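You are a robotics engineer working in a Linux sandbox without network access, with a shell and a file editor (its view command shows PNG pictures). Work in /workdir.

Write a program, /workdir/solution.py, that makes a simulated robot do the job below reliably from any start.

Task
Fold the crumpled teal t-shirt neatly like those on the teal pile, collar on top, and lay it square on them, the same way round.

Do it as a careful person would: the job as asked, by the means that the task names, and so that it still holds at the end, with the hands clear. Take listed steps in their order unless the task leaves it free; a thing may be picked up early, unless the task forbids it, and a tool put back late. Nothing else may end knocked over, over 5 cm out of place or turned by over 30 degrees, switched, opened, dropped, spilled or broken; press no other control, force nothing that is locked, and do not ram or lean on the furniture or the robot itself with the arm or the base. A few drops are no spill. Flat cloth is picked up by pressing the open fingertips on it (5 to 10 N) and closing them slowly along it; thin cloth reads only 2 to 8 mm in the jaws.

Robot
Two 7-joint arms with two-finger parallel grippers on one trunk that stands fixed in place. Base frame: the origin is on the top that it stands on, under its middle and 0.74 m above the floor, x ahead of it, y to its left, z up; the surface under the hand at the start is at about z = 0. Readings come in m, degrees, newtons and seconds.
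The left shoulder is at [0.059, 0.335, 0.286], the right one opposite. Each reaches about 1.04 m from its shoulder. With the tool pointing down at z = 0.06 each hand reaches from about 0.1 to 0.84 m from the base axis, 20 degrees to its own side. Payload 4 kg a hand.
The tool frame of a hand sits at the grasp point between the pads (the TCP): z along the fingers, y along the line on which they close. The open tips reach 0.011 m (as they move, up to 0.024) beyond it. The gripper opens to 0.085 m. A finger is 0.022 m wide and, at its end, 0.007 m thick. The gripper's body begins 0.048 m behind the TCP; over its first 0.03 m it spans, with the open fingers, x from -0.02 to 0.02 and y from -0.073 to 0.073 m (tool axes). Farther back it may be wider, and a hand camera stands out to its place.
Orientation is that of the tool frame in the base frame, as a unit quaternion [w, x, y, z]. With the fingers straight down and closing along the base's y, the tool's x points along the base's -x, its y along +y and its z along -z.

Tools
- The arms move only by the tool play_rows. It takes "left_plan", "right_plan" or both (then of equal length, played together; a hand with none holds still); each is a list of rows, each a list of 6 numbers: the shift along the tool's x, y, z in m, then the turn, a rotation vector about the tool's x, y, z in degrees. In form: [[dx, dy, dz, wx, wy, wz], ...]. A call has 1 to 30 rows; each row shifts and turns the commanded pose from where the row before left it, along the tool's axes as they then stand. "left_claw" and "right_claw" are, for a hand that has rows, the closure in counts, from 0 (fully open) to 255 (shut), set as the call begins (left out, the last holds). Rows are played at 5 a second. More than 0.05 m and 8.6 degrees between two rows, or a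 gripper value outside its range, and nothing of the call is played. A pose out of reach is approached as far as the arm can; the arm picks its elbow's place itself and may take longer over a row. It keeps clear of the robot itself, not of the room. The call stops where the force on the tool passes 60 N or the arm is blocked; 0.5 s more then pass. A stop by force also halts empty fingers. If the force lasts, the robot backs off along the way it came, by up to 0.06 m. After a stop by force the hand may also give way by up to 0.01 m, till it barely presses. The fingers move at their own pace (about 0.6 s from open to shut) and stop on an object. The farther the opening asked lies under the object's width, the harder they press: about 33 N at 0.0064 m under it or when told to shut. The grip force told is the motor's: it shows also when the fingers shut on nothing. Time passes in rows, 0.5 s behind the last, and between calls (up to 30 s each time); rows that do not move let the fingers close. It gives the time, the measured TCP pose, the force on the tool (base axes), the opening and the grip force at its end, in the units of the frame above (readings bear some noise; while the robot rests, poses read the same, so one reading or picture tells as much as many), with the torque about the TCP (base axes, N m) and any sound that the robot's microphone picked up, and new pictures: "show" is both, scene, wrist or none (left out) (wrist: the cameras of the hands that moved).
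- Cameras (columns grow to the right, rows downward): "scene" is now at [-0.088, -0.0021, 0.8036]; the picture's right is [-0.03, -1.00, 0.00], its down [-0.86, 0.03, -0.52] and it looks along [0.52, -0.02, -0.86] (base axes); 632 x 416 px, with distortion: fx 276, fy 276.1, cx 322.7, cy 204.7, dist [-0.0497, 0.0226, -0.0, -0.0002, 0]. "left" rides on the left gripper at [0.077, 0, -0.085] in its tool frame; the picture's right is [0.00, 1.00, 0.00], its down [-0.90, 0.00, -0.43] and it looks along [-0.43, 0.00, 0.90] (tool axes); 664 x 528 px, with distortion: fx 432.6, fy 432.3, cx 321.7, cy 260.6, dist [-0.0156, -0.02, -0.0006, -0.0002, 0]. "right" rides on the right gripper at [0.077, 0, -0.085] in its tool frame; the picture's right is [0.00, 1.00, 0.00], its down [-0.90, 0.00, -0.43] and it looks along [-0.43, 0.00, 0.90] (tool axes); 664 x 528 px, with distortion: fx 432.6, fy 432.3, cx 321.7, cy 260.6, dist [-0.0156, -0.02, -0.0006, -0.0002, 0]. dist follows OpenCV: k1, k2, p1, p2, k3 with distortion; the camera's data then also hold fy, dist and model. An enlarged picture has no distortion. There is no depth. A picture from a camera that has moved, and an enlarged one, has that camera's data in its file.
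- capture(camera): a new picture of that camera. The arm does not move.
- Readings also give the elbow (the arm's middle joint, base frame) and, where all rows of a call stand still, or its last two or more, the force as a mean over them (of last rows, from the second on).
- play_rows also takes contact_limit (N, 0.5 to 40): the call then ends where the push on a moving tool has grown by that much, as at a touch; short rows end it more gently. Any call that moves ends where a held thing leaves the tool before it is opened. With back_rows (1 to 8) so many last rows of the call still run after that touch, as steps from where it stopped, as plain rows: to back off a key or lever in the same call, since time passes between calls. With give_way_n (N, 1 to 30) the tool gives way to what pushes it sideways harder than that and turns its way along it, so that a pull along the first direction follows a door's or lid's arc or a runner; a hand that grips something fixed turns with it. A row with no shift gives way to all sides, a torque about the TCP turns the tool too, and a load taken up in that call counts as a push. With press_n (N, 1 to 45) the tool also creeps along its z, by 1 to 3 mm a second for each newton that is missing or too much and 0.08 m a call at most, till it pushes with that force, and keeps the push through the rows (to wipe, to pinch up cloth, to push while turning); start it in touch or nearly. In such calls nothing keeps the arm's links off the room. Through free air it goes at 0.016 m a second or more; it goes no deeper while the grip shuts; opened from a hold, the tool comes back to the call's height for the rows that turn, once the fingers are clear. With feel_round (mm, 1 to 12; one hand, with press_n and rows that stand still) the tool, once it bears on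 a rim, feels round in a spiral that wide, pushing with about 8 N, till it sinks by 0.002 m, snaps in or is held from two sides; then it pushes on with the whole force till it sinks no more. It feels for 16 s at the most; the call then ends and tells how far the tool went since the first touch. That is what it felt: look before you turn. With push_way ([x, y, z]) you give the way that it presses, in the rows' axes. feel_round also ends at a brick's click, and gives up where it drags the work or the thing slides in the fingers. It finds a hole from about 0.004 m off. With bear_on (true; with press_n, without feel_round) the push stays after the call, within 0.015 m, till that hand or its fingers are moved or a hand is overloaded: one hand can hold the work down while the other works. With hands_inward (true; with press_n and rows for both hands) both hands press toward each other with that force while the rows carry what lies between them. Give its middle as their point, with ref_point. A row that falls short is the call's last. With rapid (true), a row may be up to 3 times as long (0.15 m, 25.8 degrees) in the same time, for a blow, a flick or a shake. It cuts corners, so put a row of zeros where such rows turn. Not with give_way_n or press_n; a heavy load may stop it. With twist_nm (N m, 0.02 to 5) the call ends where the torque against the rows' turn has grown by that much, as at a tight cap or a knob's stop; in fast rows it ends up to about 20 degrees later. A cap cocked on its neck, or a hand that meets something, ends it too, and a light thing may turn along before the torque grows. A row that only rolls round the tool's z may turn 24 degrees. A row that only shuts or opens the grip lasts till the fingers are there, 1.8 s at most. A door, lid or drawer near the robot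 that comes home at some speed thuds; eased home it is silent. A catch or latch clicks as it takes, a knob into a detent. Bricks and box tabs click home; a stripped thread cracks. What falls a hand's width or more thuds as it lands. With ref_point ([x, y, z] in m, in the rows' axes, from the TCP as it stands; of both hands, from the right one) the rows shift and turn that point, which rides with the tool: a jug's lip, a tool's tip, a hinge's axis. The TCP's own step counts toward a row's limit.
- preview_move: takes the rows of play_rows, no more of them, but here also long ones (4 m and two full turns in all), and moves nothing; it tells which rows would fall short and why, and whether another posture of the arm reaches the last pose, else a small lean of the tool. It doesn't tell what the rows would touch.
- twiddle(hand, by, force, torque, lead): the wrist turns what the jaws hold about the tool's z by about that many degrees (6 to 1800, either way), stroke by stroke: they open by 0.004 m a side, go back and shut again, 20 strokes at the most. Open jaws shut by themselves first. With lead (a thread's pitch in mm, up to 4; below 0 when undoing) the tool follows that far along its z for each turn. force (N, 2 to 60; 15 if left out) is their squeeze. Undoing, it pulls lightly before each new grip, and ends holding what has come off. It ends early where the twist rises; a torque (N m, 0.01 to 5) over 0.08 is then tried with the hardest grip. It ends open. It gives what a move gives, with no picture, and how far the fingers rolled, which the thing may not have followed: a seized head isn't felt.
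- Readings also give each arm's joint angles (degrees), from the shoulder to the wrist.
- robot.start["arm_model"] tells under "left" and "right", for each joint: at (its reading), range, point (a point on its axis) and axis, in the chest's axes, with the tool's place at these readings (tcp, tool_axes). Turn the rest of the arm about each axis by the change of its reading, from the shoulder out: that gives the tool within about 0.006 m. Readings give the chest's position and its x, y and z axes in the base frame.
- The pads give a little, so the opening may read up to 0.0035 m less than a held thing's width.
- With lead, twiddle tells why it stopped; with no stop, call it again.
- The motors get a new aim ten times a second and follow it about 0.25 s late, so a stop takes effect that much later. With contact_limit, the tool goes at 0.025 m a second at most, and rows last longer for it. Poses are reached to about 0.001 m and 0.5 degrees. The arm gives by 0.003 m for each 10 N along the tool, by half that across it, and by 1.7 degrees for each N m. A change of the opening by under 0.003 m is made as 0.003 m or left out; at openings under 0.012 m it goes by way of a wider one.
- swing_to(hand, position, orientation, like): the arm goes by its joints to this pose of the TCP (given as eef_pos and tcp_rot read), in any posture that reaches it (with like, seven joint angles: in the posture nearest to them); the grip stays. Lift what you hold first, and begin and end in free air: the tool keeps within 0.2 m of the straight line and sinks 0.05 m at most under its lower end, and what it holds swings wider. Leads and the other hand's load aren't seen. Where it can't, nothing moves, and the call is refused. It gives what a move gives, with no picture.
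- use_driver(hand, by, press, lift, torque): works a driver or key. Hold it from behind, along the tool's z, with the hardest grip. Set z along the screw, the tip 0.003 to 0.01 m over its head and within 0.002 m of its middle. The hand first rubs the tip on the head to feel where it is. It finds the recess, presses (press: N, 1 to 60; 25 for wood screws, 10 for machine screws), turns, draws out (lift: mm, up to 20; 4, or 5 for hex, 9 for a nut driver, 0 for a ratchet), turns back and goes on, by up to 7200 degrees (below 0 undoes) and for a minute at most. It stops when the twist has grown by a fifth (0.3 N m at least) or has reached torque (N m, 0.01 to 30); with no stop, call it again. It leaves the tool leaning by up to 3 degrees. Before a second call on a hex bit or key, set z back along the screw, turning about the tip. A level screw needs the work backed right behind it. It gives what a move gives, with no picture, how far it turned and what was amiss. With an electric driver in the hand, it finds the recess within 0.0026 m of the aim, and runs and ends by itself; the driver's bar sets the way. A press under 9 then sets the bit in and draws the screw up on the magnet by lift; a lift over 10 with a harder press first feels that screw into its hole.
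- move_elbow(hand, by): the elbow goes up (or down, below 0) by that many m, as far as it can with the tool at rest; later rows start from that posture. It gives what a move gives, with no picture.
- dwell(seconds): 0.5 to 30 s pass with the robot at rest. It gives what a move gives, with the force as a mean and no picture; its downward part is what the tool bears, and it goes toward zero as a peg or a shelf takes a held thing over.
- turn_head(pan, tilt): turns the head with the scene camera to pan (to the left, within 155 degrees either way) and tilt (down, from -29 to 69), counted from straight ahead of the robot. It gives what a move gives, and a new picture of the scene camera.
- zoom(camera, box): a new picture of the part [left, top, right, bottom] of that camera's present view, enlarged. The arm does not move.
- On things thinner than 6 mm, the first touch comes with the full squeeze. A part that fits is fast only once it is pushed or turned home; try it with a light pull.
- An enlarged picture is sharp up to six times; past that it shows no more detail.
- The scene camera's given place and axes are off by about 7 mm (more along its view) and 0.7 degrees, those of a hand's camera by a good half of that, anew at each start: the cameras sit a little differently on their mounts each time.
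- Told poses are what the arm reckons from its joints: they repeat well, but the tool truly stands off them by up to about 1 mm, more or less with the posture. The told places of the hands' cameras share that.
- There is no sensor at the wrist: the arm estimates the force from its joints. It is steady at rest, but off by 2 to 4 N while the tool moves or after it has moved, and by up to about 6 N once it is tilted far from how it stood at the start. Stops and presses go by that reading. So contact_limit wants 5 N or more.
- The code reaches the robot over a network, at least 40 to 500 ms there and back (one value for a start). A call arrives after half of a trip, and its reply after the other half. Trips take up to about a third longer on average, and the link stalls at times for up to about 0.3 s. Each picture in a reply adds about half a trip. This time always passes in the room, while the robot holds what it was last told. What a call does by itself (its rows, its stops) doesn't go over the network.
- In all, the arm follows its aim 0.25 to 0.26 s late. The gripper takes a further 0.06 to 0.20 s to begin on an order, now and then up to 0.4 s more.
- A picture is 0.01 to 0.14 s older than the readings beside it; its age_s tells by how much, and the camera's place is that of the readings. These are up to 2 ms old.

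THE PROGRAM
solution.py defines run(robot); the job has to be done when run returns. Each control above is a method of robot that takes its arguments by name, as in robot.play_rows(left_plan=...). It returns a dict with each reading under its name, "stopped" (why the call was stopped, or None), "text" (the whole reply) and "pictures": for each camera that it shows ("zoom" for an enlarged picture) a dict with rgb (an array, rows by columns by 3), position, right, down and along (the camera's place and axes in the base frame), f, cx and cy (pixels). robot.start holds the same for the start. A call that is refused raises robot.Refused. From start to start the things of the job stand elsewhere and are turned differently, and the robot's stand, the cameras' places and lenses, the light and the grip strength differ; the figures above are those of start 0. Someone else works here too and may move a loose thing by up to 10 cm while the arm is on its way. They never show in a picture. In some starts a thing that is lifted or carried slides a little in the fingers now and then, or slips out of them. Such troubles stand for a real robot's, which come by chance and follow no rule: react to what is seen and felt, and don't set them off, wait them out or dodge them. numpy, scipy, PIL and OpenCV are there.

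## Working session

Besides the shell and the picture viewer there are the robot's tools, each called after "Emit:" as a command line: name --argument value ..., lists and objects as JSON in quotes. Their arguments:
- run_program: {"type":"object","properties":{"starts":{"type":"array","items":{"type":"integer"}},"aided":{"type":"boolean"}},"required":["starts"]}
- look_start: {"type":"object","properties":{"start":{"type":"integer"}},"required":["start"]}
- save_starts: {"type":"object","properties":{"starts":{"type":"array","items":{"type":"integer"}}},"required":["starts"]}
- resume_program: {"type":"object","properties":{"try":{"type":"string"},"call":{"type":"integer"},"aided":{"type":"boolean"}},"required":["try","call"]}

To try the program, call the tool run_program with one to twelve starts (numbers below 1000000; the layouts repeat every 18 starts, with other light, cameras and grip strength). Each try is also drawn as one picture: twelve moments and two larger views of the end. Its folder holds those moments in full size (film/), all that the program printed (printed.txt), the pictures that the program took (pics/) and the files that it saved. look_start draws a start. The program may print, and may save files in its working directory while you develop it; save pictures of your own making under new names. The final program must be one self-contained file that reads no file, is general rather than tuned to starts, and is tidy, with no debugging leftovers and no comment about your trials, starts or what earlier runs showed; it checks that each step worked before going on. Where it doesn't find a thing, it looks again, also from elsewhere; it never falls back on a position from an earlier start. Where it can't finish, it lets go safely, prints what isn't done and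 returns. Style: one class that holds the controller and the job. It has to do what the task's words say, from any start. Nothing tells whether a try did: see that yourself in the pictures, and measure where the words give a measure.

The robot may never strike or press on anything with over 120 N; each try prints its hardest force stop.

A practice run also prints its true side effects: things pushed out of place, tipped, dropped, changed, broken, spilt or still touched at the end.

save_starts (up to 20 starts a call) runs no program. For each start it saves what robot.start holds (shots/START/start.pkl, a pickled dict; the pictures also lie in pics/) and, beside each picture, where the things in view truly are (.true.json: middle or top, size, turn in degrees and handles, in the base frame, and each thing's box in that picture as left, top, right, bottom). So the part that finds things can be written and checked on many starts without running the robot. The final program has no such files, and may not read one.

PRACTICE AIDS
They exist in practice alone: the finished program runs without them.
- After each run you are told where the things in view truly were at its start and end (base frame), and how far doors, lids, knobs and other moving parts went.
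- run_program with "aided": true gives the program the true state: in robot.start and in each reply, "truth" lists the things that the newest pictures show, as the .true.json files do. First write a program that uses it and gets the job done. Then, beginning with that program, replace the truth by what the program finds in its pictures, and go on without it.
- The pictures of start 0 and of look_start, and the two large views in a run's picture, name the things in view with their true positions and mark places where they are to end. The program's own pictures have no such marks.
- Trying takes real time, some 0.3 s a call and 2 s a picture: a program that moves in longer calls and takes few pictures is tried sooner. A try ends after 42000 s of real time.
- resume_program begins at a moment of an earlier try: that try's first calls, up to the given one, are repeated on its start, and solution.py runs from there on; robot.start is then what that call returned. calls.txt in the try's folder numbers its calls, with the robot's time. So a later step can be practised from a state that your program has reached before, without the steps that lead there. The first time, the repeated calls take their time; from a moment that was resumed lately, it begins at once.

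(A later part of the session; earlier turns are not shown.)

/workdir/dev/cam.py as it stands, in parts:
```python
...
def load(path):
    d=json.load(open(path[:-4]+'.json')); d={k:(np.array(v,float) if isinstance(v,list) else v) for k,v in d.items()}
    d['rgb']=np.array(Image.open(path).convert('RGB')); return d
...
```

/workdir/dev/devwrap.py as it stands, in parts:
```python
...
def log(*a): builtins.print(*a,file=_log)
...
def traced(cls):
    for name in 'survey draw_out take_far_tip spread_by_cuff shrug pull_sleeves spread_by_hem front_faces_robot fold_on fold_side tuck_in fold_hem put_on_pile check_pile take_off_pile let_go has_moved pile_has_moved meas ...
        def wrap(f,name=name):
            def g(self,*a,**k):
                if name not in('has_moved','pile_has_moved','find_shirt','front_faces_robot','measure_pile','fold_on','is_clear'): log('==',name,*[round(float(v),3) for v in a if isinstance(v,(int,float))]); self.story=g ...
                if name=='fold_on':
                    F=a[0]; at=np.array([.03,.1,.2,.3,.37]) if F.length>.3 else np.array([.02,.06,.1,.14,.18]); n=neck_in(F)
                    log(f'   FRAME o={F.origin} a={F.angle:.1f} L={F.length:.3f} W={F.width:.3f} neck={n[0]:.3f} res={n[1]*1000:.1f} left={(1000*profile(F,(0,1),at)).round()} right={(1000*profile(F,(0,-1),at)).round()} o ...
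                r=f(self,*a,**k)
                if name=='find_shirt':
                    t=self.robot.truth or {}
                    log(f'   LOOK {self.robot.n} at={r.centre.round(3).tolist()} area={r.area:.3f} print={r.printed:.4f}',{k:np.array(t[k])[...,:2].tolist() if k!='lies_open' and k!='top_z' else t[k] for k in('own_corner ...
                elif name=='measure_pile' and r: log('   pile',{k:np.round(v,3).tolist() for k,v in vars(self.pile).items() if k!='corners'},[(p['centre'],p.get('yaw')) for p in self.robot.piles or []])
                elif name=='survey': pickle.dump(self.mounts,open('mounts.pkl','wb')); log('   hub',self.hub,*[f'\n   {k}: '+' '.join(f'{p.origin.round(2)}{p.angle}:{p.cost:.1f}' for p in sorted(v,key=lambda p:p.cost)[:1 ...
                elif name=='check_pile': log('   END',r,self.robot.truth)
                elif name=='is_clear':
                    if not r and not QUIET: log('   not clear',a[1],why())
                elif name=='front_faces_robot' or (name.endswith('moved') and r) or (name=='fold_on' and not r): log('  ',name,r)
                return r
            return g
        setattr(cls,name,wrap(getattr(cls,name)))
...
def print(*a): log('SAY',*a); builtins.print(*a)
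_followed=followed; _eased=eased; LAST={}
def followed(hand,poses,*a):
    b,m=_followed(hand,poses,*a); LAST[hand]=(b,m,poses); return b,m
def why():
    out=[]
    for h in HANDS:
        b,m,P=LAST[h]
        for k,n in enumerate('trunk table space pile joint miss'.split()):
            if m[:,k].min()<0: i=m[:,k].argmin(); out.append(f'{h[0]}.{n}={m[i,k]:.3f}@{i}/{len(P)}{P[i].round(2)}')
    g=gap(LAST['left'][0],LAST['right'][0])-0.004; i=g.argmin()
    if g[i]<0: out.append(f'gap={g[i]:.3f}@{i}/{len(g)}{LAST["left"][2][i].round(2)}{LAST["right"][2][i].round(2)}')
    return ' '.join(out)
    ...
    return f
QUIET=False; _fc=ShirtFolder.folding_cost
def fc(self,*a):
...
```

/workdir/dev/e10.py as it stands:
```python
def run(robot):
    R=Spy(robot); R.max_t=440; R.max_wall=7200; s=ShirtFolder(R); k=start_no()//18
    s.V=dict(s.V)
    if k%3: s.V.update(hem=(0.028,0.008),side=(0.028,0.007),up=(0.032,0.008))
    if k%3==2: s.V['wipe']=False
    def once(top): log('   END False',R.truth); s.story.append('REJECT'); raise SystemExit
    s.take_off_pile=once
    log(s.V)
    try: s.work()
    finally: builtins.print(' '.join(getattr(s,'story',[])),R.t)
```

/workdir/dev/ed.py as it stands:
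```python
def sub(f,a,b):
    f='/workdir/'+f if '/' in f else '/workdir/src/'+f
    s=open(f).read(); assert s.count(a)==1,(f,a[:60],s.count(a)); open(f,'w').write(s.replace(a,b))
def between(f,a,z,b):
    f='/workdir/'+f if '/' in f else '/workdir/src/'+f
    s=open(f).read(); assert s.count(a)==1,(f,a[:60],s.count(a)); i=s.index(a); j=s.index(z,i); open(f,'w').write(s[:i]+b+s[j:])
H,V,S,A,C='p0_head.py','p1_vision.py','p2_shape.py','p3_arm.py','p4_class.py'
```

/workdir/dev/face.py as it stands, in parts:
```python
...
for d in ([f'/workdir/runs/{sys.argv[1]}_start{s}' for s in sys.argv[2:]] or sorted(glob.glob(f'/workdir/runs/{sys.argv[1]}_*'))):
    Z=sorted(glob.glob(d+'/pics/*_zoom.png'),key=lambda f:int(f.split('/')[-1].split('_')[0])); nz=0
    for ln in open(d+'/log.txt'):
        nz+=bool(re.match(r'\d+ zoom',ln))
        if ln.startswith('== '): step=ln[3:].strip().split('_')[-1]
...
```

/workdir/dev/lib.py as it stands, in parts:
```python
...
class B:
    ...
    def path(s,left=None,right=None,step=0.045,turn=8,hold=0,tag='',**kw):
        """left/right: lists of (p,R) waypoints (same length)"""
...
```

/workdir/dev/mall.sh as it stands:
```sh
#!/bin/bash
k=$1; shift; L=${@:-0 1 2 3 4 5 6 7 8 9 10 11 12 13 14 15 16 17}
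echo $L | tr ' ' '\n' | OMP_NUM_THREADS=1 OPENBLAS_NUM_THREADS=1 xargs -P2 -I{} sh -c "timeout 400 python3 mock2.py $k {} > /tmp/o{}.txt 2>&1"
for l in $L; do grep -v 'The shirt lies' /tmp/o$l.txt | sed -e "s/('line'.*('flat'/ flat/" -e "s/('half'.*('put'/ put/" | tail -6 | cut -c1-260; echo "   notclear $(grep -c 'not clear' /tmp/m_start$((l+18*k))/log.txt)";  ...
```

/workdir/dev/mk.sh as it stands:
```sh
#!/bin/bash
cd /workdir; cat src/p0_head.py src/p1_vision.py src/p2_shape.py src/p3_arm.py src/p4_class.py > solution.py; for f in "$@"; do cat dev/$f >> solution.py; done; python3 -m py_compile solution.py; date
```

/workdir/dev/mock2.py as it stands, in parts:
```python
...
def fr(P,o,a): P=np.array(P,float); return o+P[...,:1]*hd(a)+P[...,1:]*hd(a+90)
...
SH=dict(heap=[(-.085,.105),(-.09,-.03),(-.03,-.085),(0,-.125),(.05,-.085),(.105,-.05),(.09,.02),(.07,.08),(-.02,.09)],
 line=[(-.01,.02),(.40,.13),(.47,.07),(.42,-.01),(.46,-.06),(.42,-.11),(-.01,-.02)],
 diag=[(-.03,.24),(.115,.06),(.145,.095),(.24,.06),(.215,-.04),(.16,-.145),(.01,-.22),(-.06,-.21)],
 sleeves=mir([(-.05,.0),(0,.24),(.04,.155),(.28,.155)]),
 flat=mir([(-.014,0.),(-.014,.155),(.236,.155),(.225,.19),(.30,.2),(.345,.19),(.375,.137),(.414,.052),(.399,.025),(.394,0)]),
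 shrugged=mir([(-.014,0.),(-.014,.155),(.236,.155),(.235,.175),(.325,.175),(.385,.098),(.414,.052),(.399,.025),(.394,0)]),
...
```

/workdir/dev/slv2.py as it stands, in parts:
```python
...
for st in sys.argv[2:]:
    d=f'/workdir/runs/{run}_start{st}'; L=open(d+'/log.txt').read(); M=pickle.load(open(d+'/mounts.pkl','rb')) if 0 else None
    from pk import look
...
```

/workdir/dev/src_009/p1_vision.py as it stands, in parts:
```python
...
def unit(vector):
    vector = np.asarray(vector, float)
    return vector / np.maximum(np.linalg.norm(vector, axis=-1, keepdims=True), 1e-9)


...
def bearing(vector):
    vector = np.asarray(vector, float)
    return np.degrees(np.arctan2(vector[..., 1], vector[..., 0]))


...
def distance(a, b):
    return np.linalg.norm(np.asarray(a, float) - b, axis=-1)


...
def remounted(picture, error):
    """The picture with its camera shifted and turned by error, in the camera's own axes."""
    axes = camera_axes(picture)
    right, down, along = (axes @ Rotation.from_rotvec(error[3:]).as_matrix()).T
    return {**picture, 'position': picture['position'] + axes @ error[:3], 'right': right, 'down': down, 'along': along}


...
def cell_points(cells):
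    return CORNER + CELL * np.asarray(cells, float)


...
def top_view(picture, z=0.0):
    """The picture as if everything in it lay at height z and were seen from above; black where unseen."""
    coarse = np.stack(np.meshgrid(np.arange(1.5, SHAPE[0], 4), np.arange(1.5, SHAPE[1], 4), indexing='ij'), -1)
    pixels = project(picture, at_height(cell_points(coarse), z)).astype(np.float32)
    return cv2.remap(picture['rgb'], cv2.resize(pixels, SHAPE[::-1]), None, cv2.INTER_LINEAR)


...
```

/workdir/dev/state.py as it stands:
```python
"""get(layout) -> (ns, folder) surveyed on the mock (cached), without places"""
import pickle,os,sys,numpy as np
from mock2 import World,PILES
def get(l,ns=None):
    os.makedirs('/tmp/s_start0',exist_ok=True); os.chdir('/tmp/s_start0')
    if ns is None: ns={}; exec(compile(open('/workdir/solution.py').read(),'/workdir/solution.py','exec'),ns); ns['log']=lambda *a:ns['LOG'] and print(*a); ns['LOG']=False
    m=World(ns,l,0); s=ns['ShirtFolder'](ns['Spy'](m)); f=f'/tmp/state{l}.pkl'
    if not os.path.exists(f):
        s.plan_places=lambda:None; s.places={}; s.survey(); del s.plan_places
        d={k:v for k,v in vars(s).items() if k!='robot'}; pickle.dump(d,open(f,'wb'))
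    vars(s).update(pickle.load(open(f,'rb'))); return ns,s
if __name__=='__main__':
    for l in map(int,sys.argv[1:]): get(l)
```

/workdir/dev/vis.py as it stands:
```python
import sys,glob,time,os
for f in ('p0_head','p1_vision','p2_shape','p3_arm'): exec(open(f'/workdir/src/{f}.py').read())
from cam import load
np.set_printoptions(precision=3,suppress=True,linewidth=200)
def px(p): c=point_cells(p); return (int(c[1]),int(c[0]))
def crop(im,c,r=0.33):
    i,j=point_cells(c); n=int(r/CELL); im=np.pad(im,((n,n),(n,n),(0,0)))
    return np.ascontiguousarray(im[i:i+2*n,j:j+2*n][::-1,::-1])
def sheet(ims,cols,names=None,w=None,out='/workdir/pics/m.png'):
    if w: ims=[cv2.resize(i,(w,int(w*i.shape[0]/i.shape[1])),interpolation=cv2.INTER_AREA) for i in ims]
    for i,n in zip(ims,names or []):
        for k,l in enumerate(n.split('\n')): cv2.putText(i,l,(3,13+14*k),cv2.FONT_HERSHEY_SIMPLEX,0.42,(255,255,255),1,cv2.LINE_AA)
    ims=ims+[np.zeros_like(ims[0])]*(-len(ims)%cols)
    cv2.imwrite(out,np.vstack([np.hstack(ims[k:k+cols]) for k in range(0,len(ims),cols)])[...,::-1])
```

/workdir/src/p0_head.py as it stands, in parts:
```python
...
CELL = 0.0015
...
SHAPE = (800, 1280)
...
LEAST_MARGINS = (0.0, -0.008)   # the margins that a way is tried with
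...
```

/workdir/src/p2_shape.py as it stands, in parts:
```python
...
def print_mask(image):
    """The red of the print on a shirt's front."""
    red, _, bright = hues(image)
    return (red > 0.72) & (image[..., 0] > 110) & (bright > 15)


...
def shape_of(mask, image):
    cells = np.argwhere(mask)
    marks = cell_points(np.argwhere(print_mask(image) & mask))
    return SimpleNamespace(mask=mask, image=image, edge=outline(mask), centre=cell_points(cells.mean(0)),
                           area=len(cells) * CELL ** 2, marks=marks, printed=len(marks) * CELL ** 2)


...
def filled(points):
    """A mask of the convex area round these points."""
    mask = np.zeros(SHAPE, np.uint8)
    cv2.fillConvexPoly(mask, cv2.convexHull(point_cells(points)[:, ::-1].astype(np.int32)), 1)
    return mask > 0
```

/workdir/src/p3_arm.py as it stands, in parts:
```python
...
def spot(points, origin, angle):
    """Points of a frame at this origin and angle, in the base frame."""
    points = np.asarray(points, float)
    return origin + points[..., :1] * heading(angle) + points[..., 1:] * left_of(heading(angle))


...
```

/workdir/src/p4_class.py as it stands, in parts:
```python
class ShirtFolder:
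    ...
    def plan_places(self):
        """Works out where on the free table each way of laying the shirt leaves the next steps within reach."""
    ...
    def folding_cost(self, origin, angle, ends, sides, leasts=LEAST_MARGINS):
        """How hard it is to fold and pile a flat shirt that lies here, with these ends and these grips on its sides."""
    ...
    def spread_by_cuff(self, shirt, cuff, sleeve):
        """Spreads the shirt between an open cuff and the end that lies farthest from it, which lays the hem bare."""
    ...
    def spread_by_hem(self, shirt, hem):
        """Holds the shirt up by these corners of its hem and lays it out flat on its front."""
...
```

```bash
cd /workdir/dev; cat > /tmp/e.py <<'E'
from ed import *
sub('dev/devwrap.py',"""def followed(hand,poses,*a):
    b,m=_followed(hand,poses,*a); LAST[hand]=(b,m,poses); return b,m""","""_jf=joint_frames
def followed(hand,poses,*a):
    b,m=_followed(hand,poses,*a); LAST[hand]=(b,m,poses); LAST['args',hand]=a; return b,m
def which_joint(h,i):
    global joint_frames
    seen=[]
    def jf(model,angles): seen.append(angles); return _jf(model,angles)
    joint_frames=jf; a=LAST['args',h]; _followed(h,LAST[h][2][:i+1],*a); joint_frames=_jf
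    lo,hi=np.transpose(a[1]['range']); q=seen[-1]; j=np.minimum(q-lo,hi-q).argmin(); return f'J{j+1}{q.round().astype(int).tolist()}'""")
sub('dev/devwrap.py',"{P[i].round(2)}')\n    g=","{P[i].round(2)}'+(which_joint(h,i) if n=='joint' and DETAIL else ''))\n    g=")
sub('dev/devwrap.py',"QUIET=False; _fc","DETAIL=False; QUIET=False; _fc")
E
PYTHONPATH=. python3 /tmp/e.py; ./mk.sh devwrap.py e10.py; time (echo 0 1 2 3 4 5 6 7 12 13 15 17 | tr ' ' '\n' | OMP_NUM_THREADS=1 xargs -P2 -n1 python3 state.py); python3 -c "
import pickle; d=pickle.load(open('/workdir/shots/0/start.pkl','rb')); print(d['arm_model']['left']['range'])"
```

```text
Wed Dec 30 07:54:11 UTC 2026
[[-175.0, 175.0], [-126.0, 126.0], [-175.0, 175.0], [2.0, 145.0], [-175.0, 175.0], [-117.0, 117.0], [-175.0, 175.0]]
real	0m36.928s
user	1m7.580s
sys	0m4.077s
```

```bash
cd /workdir/dev; cat > bench.py <<'E'
"""bench.py what layouts: planning feasibility"""
import sys,time,pickle,os,numpy as np
from state import get
from mock2 import SH,fr
what=sys.argv[1]
for l in map(int,sys.argv[2:]):
    ns,s=get(l); globals().update({k:v for k,v in ns.items() if not k.startswith('__') and k not in('time','os','sys','pickle')}); rng=np.random.default_rng(l); t=time.time()
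    f=f'/tmp/places{l}.pkl'
    if 'p' in what or not os.path.exists(f): s.plan_places(); pickle.dump((s.places,s.hub),open(f,'wb'))
    s.places,s.hub=pickle.load(open(f,'rb')); out=[f'== {l} ({time.time()-t:.0f}s)']
    good=[p for p in sorted(s.places['flat'],key=lambda p:p.cost) if p.cost<80]
    out.append('  places '+' '.join(f'{p.angle}:{p.cost:.0f}' for p in good))
    if 'v' in what: ns['LOG']=True; ns['DETAIL']=True
    if 'A' in what:
        r=[]
        for p in good[:5]:
            ok=0
            for _ in range(4):
                o=p.origin+rng.normal(size=2)*0.008; a=p.angle+rng.normal()*3
                ok+=s.folding_cost(o,a,(-0.014,0.414),{q:[(-0.003,0.157),(0.3,0.2)] for q in(1,-1)},LEAST_MARGINS)<80
            r.append(f'{p.angle}:{ok}')
        out.append('  fold/4 '+' '.join(r))
    class Done(Exception): pass
    def stop(plan,*a): raise Done(plan)
    s.pinch=stop
    if 'B' in what:
        r=[]
        for p in s.places['spread'][:3]:
            for up in (0,1):
                o=p.origin+rng.normal(size=2)*0.008; a=p.angle+rng.normal()*5
                hem=fr([[.285,-.15],[.285,.15]],o,a)
                if 'v' in what: print('B',p.angle,up)
                try: s.spread_by_hem(SimpleNamespace(printed=up),hem)
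                except Done as e: plan=e.args[0]
                if not plan or len(plan.tracks['left'])<8: r.append(f'{p.angle}/{up}:{"lift" if plan else "NONE"}'); continue
                T=plan.tracks; m=(T['left']+T['right'])/2; r.append(f'{p.angle}/{up}:{bearing(m[-7,:2]-m[-3,:2]):.0f}({plan.cost:.0f})')
        out.append('  hem '+' '.join(r))
    if 'F' in what:
        r=[]
        for p in good[:4]:
            for up in (0,1):
                o=p.origin+rng.normal(size=2)*0.008; a=p.angle+rng.normal()*3
                hem=fr([[-.014,.155],[-.014,-.155]],o,a)
                if 'v' in what: print('F',p.angle,up)
                try: s.spread_by_hem(SimpleNamespace(printed=up),hem)
                except Done as e: plan=e.args[0]
                if not plan or len(plan.tracks['left'])<8: r.append(f'{p.angle}/{up}:{"lift" if plan else "NONE"}'); continue
                T=plan.tracks; m=(T['left']+T['right'])/2; r.append(f'{p.angle}/{up}:{bearing(m[-7,:2]-m[-3,:2]):.0f}({plan.cost:.0f})')
        out.append('  relay '+' '.join(r))
    if 'C' in what:
        r=[]
        for p in s.places['spread'][:3]:
            for sg in (1,-1):
                o=p.origin+rng.normal(size=2)*0.008; a=p.angle+rng.normal()*5; P=fr(np.array(SH['diag'])*[1,sg],o,a)
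                sh=shape_of(filled(P),np.zeros(SHAPE+(3,),np.uint8))
                if 'v' in what: print('C',p.angle,sg)
                try: s.spread_by_cuff(sh,(P[2]+P[3])/2,unit(P[4]-P[3]))
                except Done as e: plan=e.args[0]
                r.append(f'{p.angle}/{sg}:{plan.cost:.0f}' if plan else f'{p.angle}/{sg}:NONE')
        out.append('  cuff '+' '.join(r))
    print('\n'.join(out)+f' [{time.time()-t:.0f}s]',flush=True)
E
cat > ball.sh <<'E'
#!/bin/bash
w=$1; shift; L=${@:-0 1 2 3 4 5 6 7 12 13 15 17}
echo $L | tr ' ' '\n' | OMP_NUM_THREADS=1 OPENBLAS_NUM_THREADS=1 xargs -P2 -I{} sh -c "python3 bench.py $w {} > /tmp/b{}.txt 2>&1"
for l in $L; do tail -8 /tmp/b$l.txt; done
E
chmod +x ball.sh; time ./ball.sh pABCF
```

```text
Still running in the background as job /tmp/bash_jobs.1000/0503b1b7041b (pid 8244).
```

```bash
J=/tmp/bash_jobs.1000/0503b1b7041b; cat $J/rc 2>/dev/null; cat $J/stdout $J/stderr; ps aux | grep bench.py | grep -v grep | head; ls -la /tmp/b*.txt
```

```text
0
Traceback (most recent call last):
  File "/workdir/dev/bench.py", line 61, in <module>
    print('\n'.join(out)+f' [{time.time()-t:.0f}s]',flush=True)
    ~~~~~^^^^^^^^^^^^^^^^^^^^^^^^^^^^^^^^^^^^^^^^^^^^^^^^^^^^^^
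TypeError: print() got an unexpected keyword argument 'flush'
Traceback (most recent call last):
  File "/workdir/dev/bench.py", line 61, in <module>
    print('\n'.join(out)+f' [{time.time()-t:.0f}s]',flush=True)
    ~~~~~^^^^^^^^^^^^^^^^^^^^^^^^^^^^^^^^^^^^^^^^^^^^^^^^^^^^^^
TypeError: print() got an unexpected keyword argument 'flush'
Traceback (most recent call last):
  File "/workdir/dev/bench.py", line 61, in <module>
    print('\n'.join(out)+f' [{time.time()-t:.0f}s]',flush=True)
    ~~~~~^^^^^^^^^^^^^^^^^^^^^^^^^^^^^^^^^^^^^^^^^^^^^^^^^^^^^^
TypeError: print() got an unexpected keyword argument 'flush'
Traceback (most recent call last):
  File "/workdir/dev/bench.py", line 61, in <module>
    print('\n'.join(out)+f' [{time.time()-t:.0f}s]',flush=True)
    ~~~~~^^^^^^^^^^^^^^^^^^^^^^^^^^^^^^^^^^^^^^^^^^^^^^^^^^^^^^
TypeError: print() got an unexpected keyword argument 'flush'
Traceback (most recent call last):
  File "/workdir/dev/bench.py", line 61, in <module>
    print('\n'.join(out)+f' [{time.time()-t:.0f}s]',flush=True)
    ~~~~~^^^^^^^^^^^^^^^^^^^^^^^^^^^^^^^^^^^^^^^^^^^^^^^^^^^^^^
TypeError: print() got an unexpected keyword argument 'flush'
Traceback (most recent call last):
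  File "/workdir/dev/bench.py", line 61, in <module>
    print('\n'.join(out)+f' [{time.time()-t:.0f}s]',flush=True)
    ~~~~~^^^^^^^^^^^^^^^^^^^^^^^^^^^^^^^^^^^^^^^^^^^^^^^^^^^^^^
TypeError: print() got an unexpected keyword argument 'flush'
Traceback (most recent call last):
  File "/workdir/dev/bench.py", line 61, in <module>
    print('\n'.join(out)+f' [{time.time()-t:.0f}s]',flush=True)
    ~~~~~^^^^^^^^^^^^^^^^^^^^^^^^^^^^^^^^^^^^^^^^^^^^^^^^^^^^^^
TypeError: print() got an unexpected keyword argument 'flush'
Traceback (most recent call last):
  File "/workdir/dev/bench.py", line 61, in <module>
    print('\n'.join(out)+f' [{time.time()-t:.0f}s]',flush=True)
    ~~~~~^^^^^^^^^^^^^^^^^^^^^^^^^^^^^^^^^^^^^^^^^^^^^^^^^^^^^^
TypeError: print() got an unexpected keyword argument 'flush'
Traceback (most recent call last):
  File "/workdir/dev/bench.py", line 61, in <module>
    print('\n'.join(out)+f' [{time.time()-t:.0f}s]',flush=True)
    ~~~~~^^^^^^^^^^^^^^^^^^^^^^^^^^^^^^^^^^^^^^^^^^^^^^^^^^^^^^
TypeError: print() got an unexpected keyword argument 'flush'
Traceback (most recent call last):
  File "/workdir/dev/bench.py", line 61, in <module>
    print('\n'.join(out)+f' [{time.time()-t:.0f}s]',flush=True)
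    ~~~~~^^^^^^^^^^^^^^^^^^^^^^^^^^^^^^^^^^^^^^^^^^^^^^^^^^^^^^
TypeError: print() got an unexpected keyword argument 'flush'
Traceback (most recent call last):
  File "/workdir/dev/bench.py", line 61, in <module>
    print('\n'.join(out)+f' [{time.time()-t:.0f}s]',flush=True)
    ~~~~~^^^^^^^^^^^^^^^^^^^^^^^^^^^^^^^^^^^^^^^^^^^^^^^^^^^^^^
TypeError: print() got an unexpected keyword argument 'flush'
Traceback (most recent call last):
  File "/workdir/dev/bench.py", line 61, in <module>
    print('\n'.join(out)+f' [{time.time()-t:.0f}s]',flush=True)
    ~~~~~^^^^^^^^^^^^^^^^^^^^^^^^^^^^^^^^^^^^^^^^^^^^^^^^^^^^^^
TypeError: print() got an unexpected keyword argument 'flush'

real	10m31.250s
user	19m30.432s
sys	0m38.055s
-rw-r--r-- 1 agent agent 2730 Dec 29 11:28 /tmp/b.txt
-rw-r--r-- 1 agent agent  278 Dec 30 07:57 /tmp/b0.txt
-rw-r--r-- 1 agent agent  278 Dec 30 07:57 /tmp/b1.txt
-rw-r--r-- 1 agent agent  278 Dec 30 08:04 /tmp/b12.txt
-rw-r--r-- 1 agent agent  278 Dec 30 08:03 /tmp/b13.txt
-rw-r--r-- 1 agent agent  278 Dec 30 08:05 /tmp/b15.txt
-rw-r--r-- 1 agent agent  278 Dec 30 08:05 /tmp/b17.txt
-rw-r--r-- 1 agent agent  278 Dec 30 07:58 /tmp/b2.txt
-rw-r--r-- 1 agent agent  278 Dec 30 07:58 /tmp/b3.txt
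-rw-r--r-- 1 agent agent  278 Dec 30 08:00 /tmp/b4.txt
-rw-r--r-- 1 agent agent  278 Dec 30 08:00 /tmp/b5.txt
-rw-r--r-- 1 agent agent  278 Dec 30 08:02 /tmp/b6.txt
-rw-r--r-- 1 agent agent  278 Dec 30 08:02 /tmp/b7.txt
```

```bash
cd /workdir/dev; sed -i "s/k not in('time','os','sys','pickle')/k not in('time','os','sys','pickle','print')/" bench.py; cat > /tmp/e.py <<'E'
from ed import *
sub('dev/devwrap.py',"find_shirt is_clear'.split()","find_shirt is_clear seen_from_above'.split()")
sub('dev/devwrap.py',"'fold_on','is_clear'): log","'fold_on','is_clear','seen_from_above'): log")
sub('dev/devwrap.py',"                elif name=='survey':","                elif name=='seen_from_above': log(f'   SCENE o={a[0].origin} a={a[0].angle:.1f} L={a[0].length:.3f} W={a[0].width:.3f}','kept' if r is a[0] else '')\n                elif name=='survey':")
E
PYTHONPATH=. python3 /tmp/e.py; ./mk.sh devwrap.py e10.py; (./mall.sh 2 5 > /tmp/mall5.txt &) ; cat > t_pm.py <<'E'
import sys,re,glob,pickle
from vis import *
for d in sorted(glob.glob('/workdir/runs/009_start*')):
    M=pickle.load(open(d+'/mounts.pkl','rb')); Z=sorted(glob.glob(d+'/pics/*_zoom.png'),key=lambda f:int(f.split('/')[-1].split('_')[0])); nz=0; pile=None; out=[]; L=open(d+'/log.txt').read().split('\n')
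    for i,ln in enumerate(L):
        nz+=bool(re.match(r'\d+ zoom',ln))
        if ln.startswith('   pile {'): pile=eval(ln[8:ln.index('}')+1])
        if pile and re.match(r'\d+ zoom',ln) and re.match(r'\d+ zoom',L[i+1]) and not re.match(r'\d+ zoom',L[i-1]) and len(out)<9:
            p=remounted(load(Z[nz-1]),M['scene']); st=filled(spot(np.array([[1,1],[1,-1],[-1,-1],[-1,1]])*[pile['length']/2,pile['width']/2],np.array(pile['centre']),pile['angle']))
            m=cell_points(np.argwhere(print_mask(top_view(p,pile['top']))&st)); out.append(f"{len(m)*CELL**2*1e4:.0f}/{1000*distance(m.mean(0),pile['mark']):.0f}" if len(m) else '-')
    print(d[-3:],*out)
E
python3 t_pm.py; sleep 45; cat /tmp/mall5.txt
```

```text
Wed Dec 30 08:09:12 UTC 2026
378 14/3 14/3 14/3 14/3 14/3 14/3 14/3 14/3 14/3
380 12/2 12/2 12/2 12/2 12/2 12/2 12/2 12/2 12/2
382 8/13 8/12 4/21 12/1 5/20 9/7 8/11 8/12 8/11
385 14/2 14/2 14/2 14/2 14/2 14/2 14/2 14/2 14/2
391 11/1 11/1 11/1 11/1 11/1 11/1 11/1 11/1 11/1
393 14/3 14/3 14/3 14/3 14/9 14/12 14/15 14/15 14/15
397 11/2 11/2 11/2 11/3 11/3 11/3 11/3 11/3
404 13/1 13/1 13/1 13/1 13/1 13/1 13/1 13/1 13/1
413 - - - - - - - - -
417 12/4 12/4 12/3 12/2 12/2 12/2 12/2
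419 13/3 14/3 14/3 14/3 14/3 14/3 14/3
420 11/2 11/2 11/2 11/2 11/2 11/2 11/2
```

```bash
cat /tmp/mall5.txt; ps aux | grep -E "mock|bench" | head; cd /workdir/dev; ls; cat e10.py; cat ball.sh; cat mall.sh
```

```text
== layout 5
survey out tip cuff hem side side hem pile pile 219.8
  end done t=220 calls=85 cpu=53 wall=0.149 gap=0.024 swings=9  flat, [0.19, -0.07], 0)  put, [0.006, 0.0], 0, 'cloth', 0.061, ([90, 0, 0], [91, -15, 0]), ([-90, 0, 1], [-89, -15, 3]))
   notclear 0
agent     8495  0.0  0.0   4320  2692 ?        S    08:19   0:00 grep -E mock|bench
ball.sh
bench.py
cam.py
chk.py
devwrap.py
dset.pkl
dset.py
e1.py
e10.py
e2.py
e3.py
e4.py
e5.py
e6.py
e7.py
e8.py
e9.py
ed.py
face.py
hl.py
kin.py
lg.sh
lib.py
looks.py
m5.py
mall.sh
mk.sh
mock.py
mock2.py
mont.py
pick.py
pk.py
slv.py
slv2.py
src_006
src_008
src_009
state.py
t_apex.py
t_cal.py
t_cal2.py
t_ends.py
t_face.py
t_grid.py
t_hem.py
t_hem2.py
t_ik.py
t_lobe.py
t_lobe2.py
t_neck.py
t_pm.py
t_put.py
t_run.py
t_shape.py
t_slv.py
t_space.py
t_sw.py
t_tip.py
t_view.py
t_wood.py
tr.py
vis.py
def run(robot):
    R=Spy(robot); R.max_t=440; R.max_wall=7200; s=ShirtFolder(R); k=start_no()//18
    s.V=dict(s.V)
    if k%3: s.V.update(hem=(0.028,0.008),side=(0.028,0.007),up=(0.032,0.008))
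    if k%3==2: s.V['wipe']=False
    def once(top): log('   END False',R.truth); s.story.append('REJECT'); raise SystemExit
    s.take_off_pile=once
    log(s.V)
    try: s.work()
    finally: builtins.print(' '.join(getattr(s,'story',[])),R.t)
#!/bin/bash
w=$1; shift; L=${@:-0 1 2 3 4 5 6 7 12 13 15 17}
echo $L | tr ' ' '\n' | OMP_NUM_THREADS=1 OPENBLAS_NUM_THREADS=1 xargs -P2 -I{} sh -c "python3 bench.py $w {} > /tmp/b{}.txt 2>&1"
for l in $L; do tail -8 /tmp/b$l.txt; done
#!/bin/bash
k=$1; shift; L=${@:-0 1 2 3 4 5 6 7 8 9 10 11 12 13 14 15 16 17}
echo $L | tr ' ' '\n' | OMP_NUM_THREADS=1 OPENBLAS_NUM_THREADS=1 xargs -P2 -I{} sh -c "timeout 400 python3 mock2.py $k {} > /tmp/o{}.txt 2>&1"
for l in $L; do grep -v 'The shirt lies' /tmp/o$l.txt | sed -e "s/('line'.*('flat'/ flat/" -e "s/('half'.*('put'/ put/" | tail -6 | cut -c1-260; echo "   notclear $(grep -c 'not clear' /tmp/m_start$((l+18*k))/log.txt)"; done
```

```bash
cd /workdir/src; wc -l *; cat p0_head.py p1_vision.py
```

```text
   72 p0_head.py
  176 p1_vision.py
  195 p2_shape.py
  320 p3_arm.py
  841 p4_class.py
 1604 total
"""Folds a crumpled t-shirt and lays it on the pile of folded ones.

Lengths are in m and angles in degrees, all in the base frame. A hand's pose is the vector
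[x, y, z, azimuth, lean_x, lean_y]: the place of the shut fingertips, the side to which the hand's
camera stands out (the fingers close across it) and the lean of the fingers from straight down.
"""
import contextlib
import itertools
from types import SimpleNamespace

import cv2
import numpy as np
from scipy import ndimage, optimize
from scipy.spatial.transform import Rotation

HANDS = ('left', 'right')
SIDE = {'left': 1.0, 'right': -1.0}

# Top views: a row is a step along x and a column a step along y.
CELL = 0.0015
CORNER = np.array([-0.3, -0.96])
SHAPE = (800, 1280)

EDGE_STEP = 0.002

# The robot
TIP = 0.024                     # shut fingertips beyond the TCP
FULL_OPENING = 0.0855
UPPER_ARM, FOREARM, HAND = 0.4208, 0.3143, 0.3335
CHEST = np.array([0, 0, 0.2858])
SHOULDER = {hand: CHEST + [0.06, 0.33 * SIDE[hand], 0] for hand in HANDS}
ROW_TURN = 8.0

# Balls (x, y, z, radius) that enclose a hand, in its tool axes from the fingertips, and the fixed parts.
HAND_BALLS = np.array([[0, 0, -0.022, 0.02], [0, 0.032, -0.07, 0.03], [0, -0.032, -0.07, 0.03],
                       [0, 0, -0.115, 0.044], [0, 0, -0.17, 0.047], [0, 0, -0.25, 0.047], [0, 0, -HAND, 0.052],
                       [0.086, 0, -0.115, 0.034], [0.056, 0.028, -0.185, 0.026], [0.056, -0.028, -0.185, 0.026]])
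TRUNK_BALLS = np.array([[0.06, y, z, radius] for y in (0.33, -0.33)
                        for z, radius in ((0.03, 0.05), (0.09, 0.05), (0.15, 0.05), (0.22, 0.055), (0.286, 0.065))]
                       + [[0, 0, 0.04, 0.048], [0.03, 0, 0.115, 0.036], [-0.09, 0, 0.8, 0.08]]
                       + [[-0.02 - 0.08 * z, 0, z, 0.042] for z in np.arange(0.14, 0.75, 0.08)])

COMFORT = 0.025                 # the margin below which a pose begins to cost
LEAST_MARGINS = (0.0, -0.008)   # the margins that a way is tried with

# How readily a pose gives way: degrees of azimuth, of lean toward the camera's side and of lean across it.
RIGID = 0.01
PINCHING = (18.0, 18.0, 2.0)
CARRYING = (35.0, 30.0, 30.0)
LANDING = (25.0, 20.0, 20.0)
GRABBING = (45.0, 18.0, 2.0)
DANGLING = (90.0, 40.0, 40.0)
LAYING = [CARRYING] * 7 + [LANDING] * 3
FOLDING = [PINCHING] + [LANDING] * 7 + [CARRYING]
PILING = [(10, 22, 2)] + [(12, 25, 25)] * 2 + [(15, 40, 40)] * 7 + [(10, 35, 25)] * 3 + [(15, 40, 40)] * 2
PARK = {hand: np.array([0.37, 0.35 * SIDE[hand], 0.33, 0, 0, 0]) for hand in HANDS}

# The t-shirt, spread out
SHIRT_LENGTH = 0.435
HEM_WIDTH, CUFF_WIDTH = 0.295, 0.095
LAYER = 0.0009
# Its shoulder's end and its sleeve's tip: how far below the top and how far out from the neck
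SHOULDER_END, SLEEVE_TIP = (0.043, 0.135), (0.115, 0.236)
# How far it hangs from one tip, from two tips and from its hem
LINE_DEPTH, SPREAD_DEPTH, HEM_DEPTH = 0.44, 0.31, 0.415

# The job
SIZE_TOLERANCE = 0.021
STICKING_OUT = 0.012
SHRUG = 0.073                   # how far a shoulder is drawn in to uncurl its sleeve
UNREACHABLE = 80.0              # the cost of a place where a step is out of reach
TIME_LIMIT, STEP_LIMIT = 750.0, 45

# ---------------------------------------------------------------- plane geometry

def unit(vector):
    vector = np.asarray(vector, float)
    return vector / np.maximum(np.linalg.norm(vector, axis=-1, keepdims=True), 1e-9)


def heading(angle):
    """The level unit vector at this angle."""
    return np.stack([np.cos(np.radians(angle)), np.sin(np.radians(angle))], -1)


def bearing(vector):
    vector = np.asarray(vector, float)
    return np.degrees(np.arctan2(vector[..., 1], vector[..., 0]))


def left_of(vector):
    vector = np.asarray(vector, float)
    return np.stack([-vector[..., 1], vector[..., 0]], -1)


def wrapped(angle):
    return (angle + 180.0) % 360.0 - 180.0


def distance(a, b):
    return np.linalg.norm(np.asarray(a, float) - b, axis=-1)


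# ---------------------------------------------------------------- cameras

def camera_axes(picture):
    return np.stack([picture['right'], picture['down'], picture['along']], 1)


def remounted(picture, error):
    """The picture with its camera shifted and turned by error, in the camera's own axes."""
    axes = camera_axes(picture)
    right, down, along = (axes @ Rotation.from_rotvec(error[3:]).as_matrix()).T
    return {**picture, 'position': picture['position'] + axes @ error[:3], 'right': right, 'down': down, 'along': along}


def project(picture, points):
    """The pixels (column, row) that show these points; far outside the picture where none does."""
    local = (np.asarray(points, float) - picture['position']) @ camera_axes(picture)
    x, y = np.moveaxis(local[..., :2] / np.maximum(local[..., 2:], 1e-3), -1, 0)
    k1, k2, p1, p2, k3 = picture.get('dist', np.zeros(5))
    r2 = np.minimum(x * x + y * y, 2.5)
    gain = 1 + r2 * (k1 + r2 * (k2 + r2 * k3))
    column = picture['cx'] + picture['f'] * (x * gain + 2 * p1 * x * y + p2 * (r2 + 2 * x * x))
    row = picture['cy'] + picture.get('fy', picture['f']) * (y * gain + 2 * p2 * x * y + p1 * (r2 + 2 * y * y))
    return np.where((r2 < 2.5)[..., None], np.stack([column, row], -1), -1e4)


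def at_height(points, z):
    points = np.asarray(points, float)
    return np.concatenate([points, np.full(points.shape[:-1] + (1,), z)], -1)


def cell_points(cells):
    return CORNER + CELL * np.asarray(cells, float)


def point_cells(points):
    return np.clip(np.rint((np.asarray(points) - CORNER) / CELL).astype(int), 0, np.array(SHAPE) - 1)


def sample(raster, points):
    cells = point_cells(points)
    return raster[cells[..., 0], cells[..., 1]]


def top_view(picture, z=0.0):
    """The picture as if everything in it lay at height z and were seen from above; black where unseen."""
    coarse = np.stack(np.meshgrid(np.arange(1.5, SHAPE[0], 4), np.arange(1.5, SHAPE[1], 4), indexing='ij'), -1)
    pixels = project(picture, at_height(cell_points(coarse), z)).astype(np.float32)
    return cv2.remap(picture['rgb'], cv2.resize(pixels, SHAPE[::-1]), None, cv2.INTER_LINEAR)


def disc(radius):
    size = 2 * int(round(radius / CELL)) + 1
    return cv2.getStructuringElement(cv2.MORPH_ELLIPSE, (size, size))


def morph(mask, operation, radius):
    return cv2.morphologyEx(mask.astype(np.uint8), operation, disc(radius)) > 0


def hues(image):
    """The logarithms of red over green and of green over blue, and the brightness."""
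    smooth = cv2.GaussianBlur(image.astype(np.float32), (0, 0), 0.8) + 3
    red, green, blue = np.moveaxis(smooth, -1, 0)
    return np.log(red / green), np.log(green / blue), green


def wood_mask(image):
    """Where a top view shows the bare table: the prevailing warm colour, paler in glare and deeper in shade."""
    red, yellow, bright = hues(image)
    warm = (red > 0.02) & (red < 0.33) & (yellow > 0.13) & (yellow > red) & (bright > 50)
    if warm.sum() < 1000:
        return warm
    deeper = yellow - np.median(yellow[warm])
    redder = red - np.median(red[warm]) - 0.45 * deeper
    like = (abs(redder) < 0.06) & (deeper > -0.17) & (deeper < 0.35) & (bright > 35)
    return morph(morph(like, cv2.MORPH_CLOSE, 0.003), cv2.MORPH_OPEN, 0.012)


def floor_mask(image, table):
    """Where a top view shows the floor, which is a good deal redder than the table."""
    red, yellow, bright = hues(image)
    like = (red > np.median(red[table]) + 0.2) & (yellow > 0.1) & (bright > 12)
    return morph(morph(like, cv2.MORPH_CLOSE, 0.009), cv2.MORPH_OPEN, 0.025)


def largest_part(mask):
    labels = ndimage.label(morph(mask, cv2.MORPH_CLOSE, 0.015))[0]
    return ndimage.binary_fill_holes(labels == np.bincount(labels[labels > 0]).argmax())


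def depth_in(mask):
    """How far each cell lies inside a mask; below 0 outside."""
    return CELL * (ndimage.distance_transform_edt(mask) - ndimage.distance_transform_edt(~mask))


def wood_grain(picture):
    """The fine pattern of the table in a top view, and where there is any."""
    image = top_view(picture)
    wood = morph(wood_mask(image), cv2.MORPH_ERODE, 0.01)
    shade = np.log(image[..., 1:].sum(-1, dtype=np.float32) + 4)
    return (cv2.GaussianBlur(shade, (0, 0), 1.2) - cv2.GaussianBlur(shade, (0, 0), 5)) * wood, wood


def grain_matches(first, second, half=28, reach=30):
    """Pairs of table points at which two results of wood_grain show the same patch."""
    pairs, margin = [], half + reach
    for row, column in itertools.product(range(margin, SHAPE[0] - margin, 36), range(margin, SHAPE[1] - margin, 36)):
        patch = np.s_[row - half:row + half + 1, column - half:column + half + 1]
        if second[1][patch].mean() < 0.95 or first[1][patch].mean() < 0.8:
            continue
        window = first[0][row - margin:row + margin + 1, column - margin:column + margin + 1]
        score = cv2.matchTemplate(window, second[0][patch], cv2.TM_CCOEFF_NORMED)
        i, j = np.unravel_index(score.argmax(), score.shape)
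        if score[i, j] < 0.6 or min(i, j) == 0 or max(i, j) == 2 * reach:
            continue
        fine = [0.5 * (a - c) / min(a - 2 * b + c, -1e-6) for a, b, c in (score[i - 1:i + 2, j], score[i, j - 1:j + 2])]
        pairs.append([[row + i - reach + fine[0], column + j - reach + fine[1]], [row, column]])
    return cell_points(np.reshape(pairs, (-1, 2, 2)))


def mount_errors(views):
    """How each camera sits on its mount, from the table's grain in (camera name, picture) views."""
    names = ['scene', *HANDS]
    grains = [wood_grain(picture) for _, picture in views]
    links = []
    for a, b in itertools.combinations(range(len(views)), 2):
        pairs = grain_matches(grains[a], grains[b]) if views[b][0] != 'scene' else []
        if len(pairs) >= 4:
            links.append([(*views[k], at_height(pairs[:, end], 0.0)) for end, k in enumerate((a, b))])
    spread = np.array([[0.006] * 3 + [0.01] * 3] + 2 * [[0.004] * 3 + [0.006] * 3])

    def landing(name, picture, points, errors):
        true = remounted(picture, errors[names.index(name)])
        rays = (points - picture['position']) @ camera_axes(picture) @ camera_axes(true).T
        return (true['position'] - rays * true['position'][2] / rays[:, 2:])[:, :2]

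    def misfit(scaled):
        errors = scaled.reshape(3, 6) * spread
        return np.concatenate([0.5 * scaled] + [(landing(*a, errors) - landing(*b, errors)).ravel() / 0.0015 for a, b in links])

    rough = optimize.least_squares(misfit, np.zeros(18), loss='soft_l1').x
    fit = optimize.least_squares(misfit, rough, loss='cauchy')
    agreeing = int((abs(fit.fun[18:]).reshape(-1, 2).max(1) < 1.5).sum())
    return dict(zip(names, fit.x.reshape(3, 6) * spread)), agreeing
```

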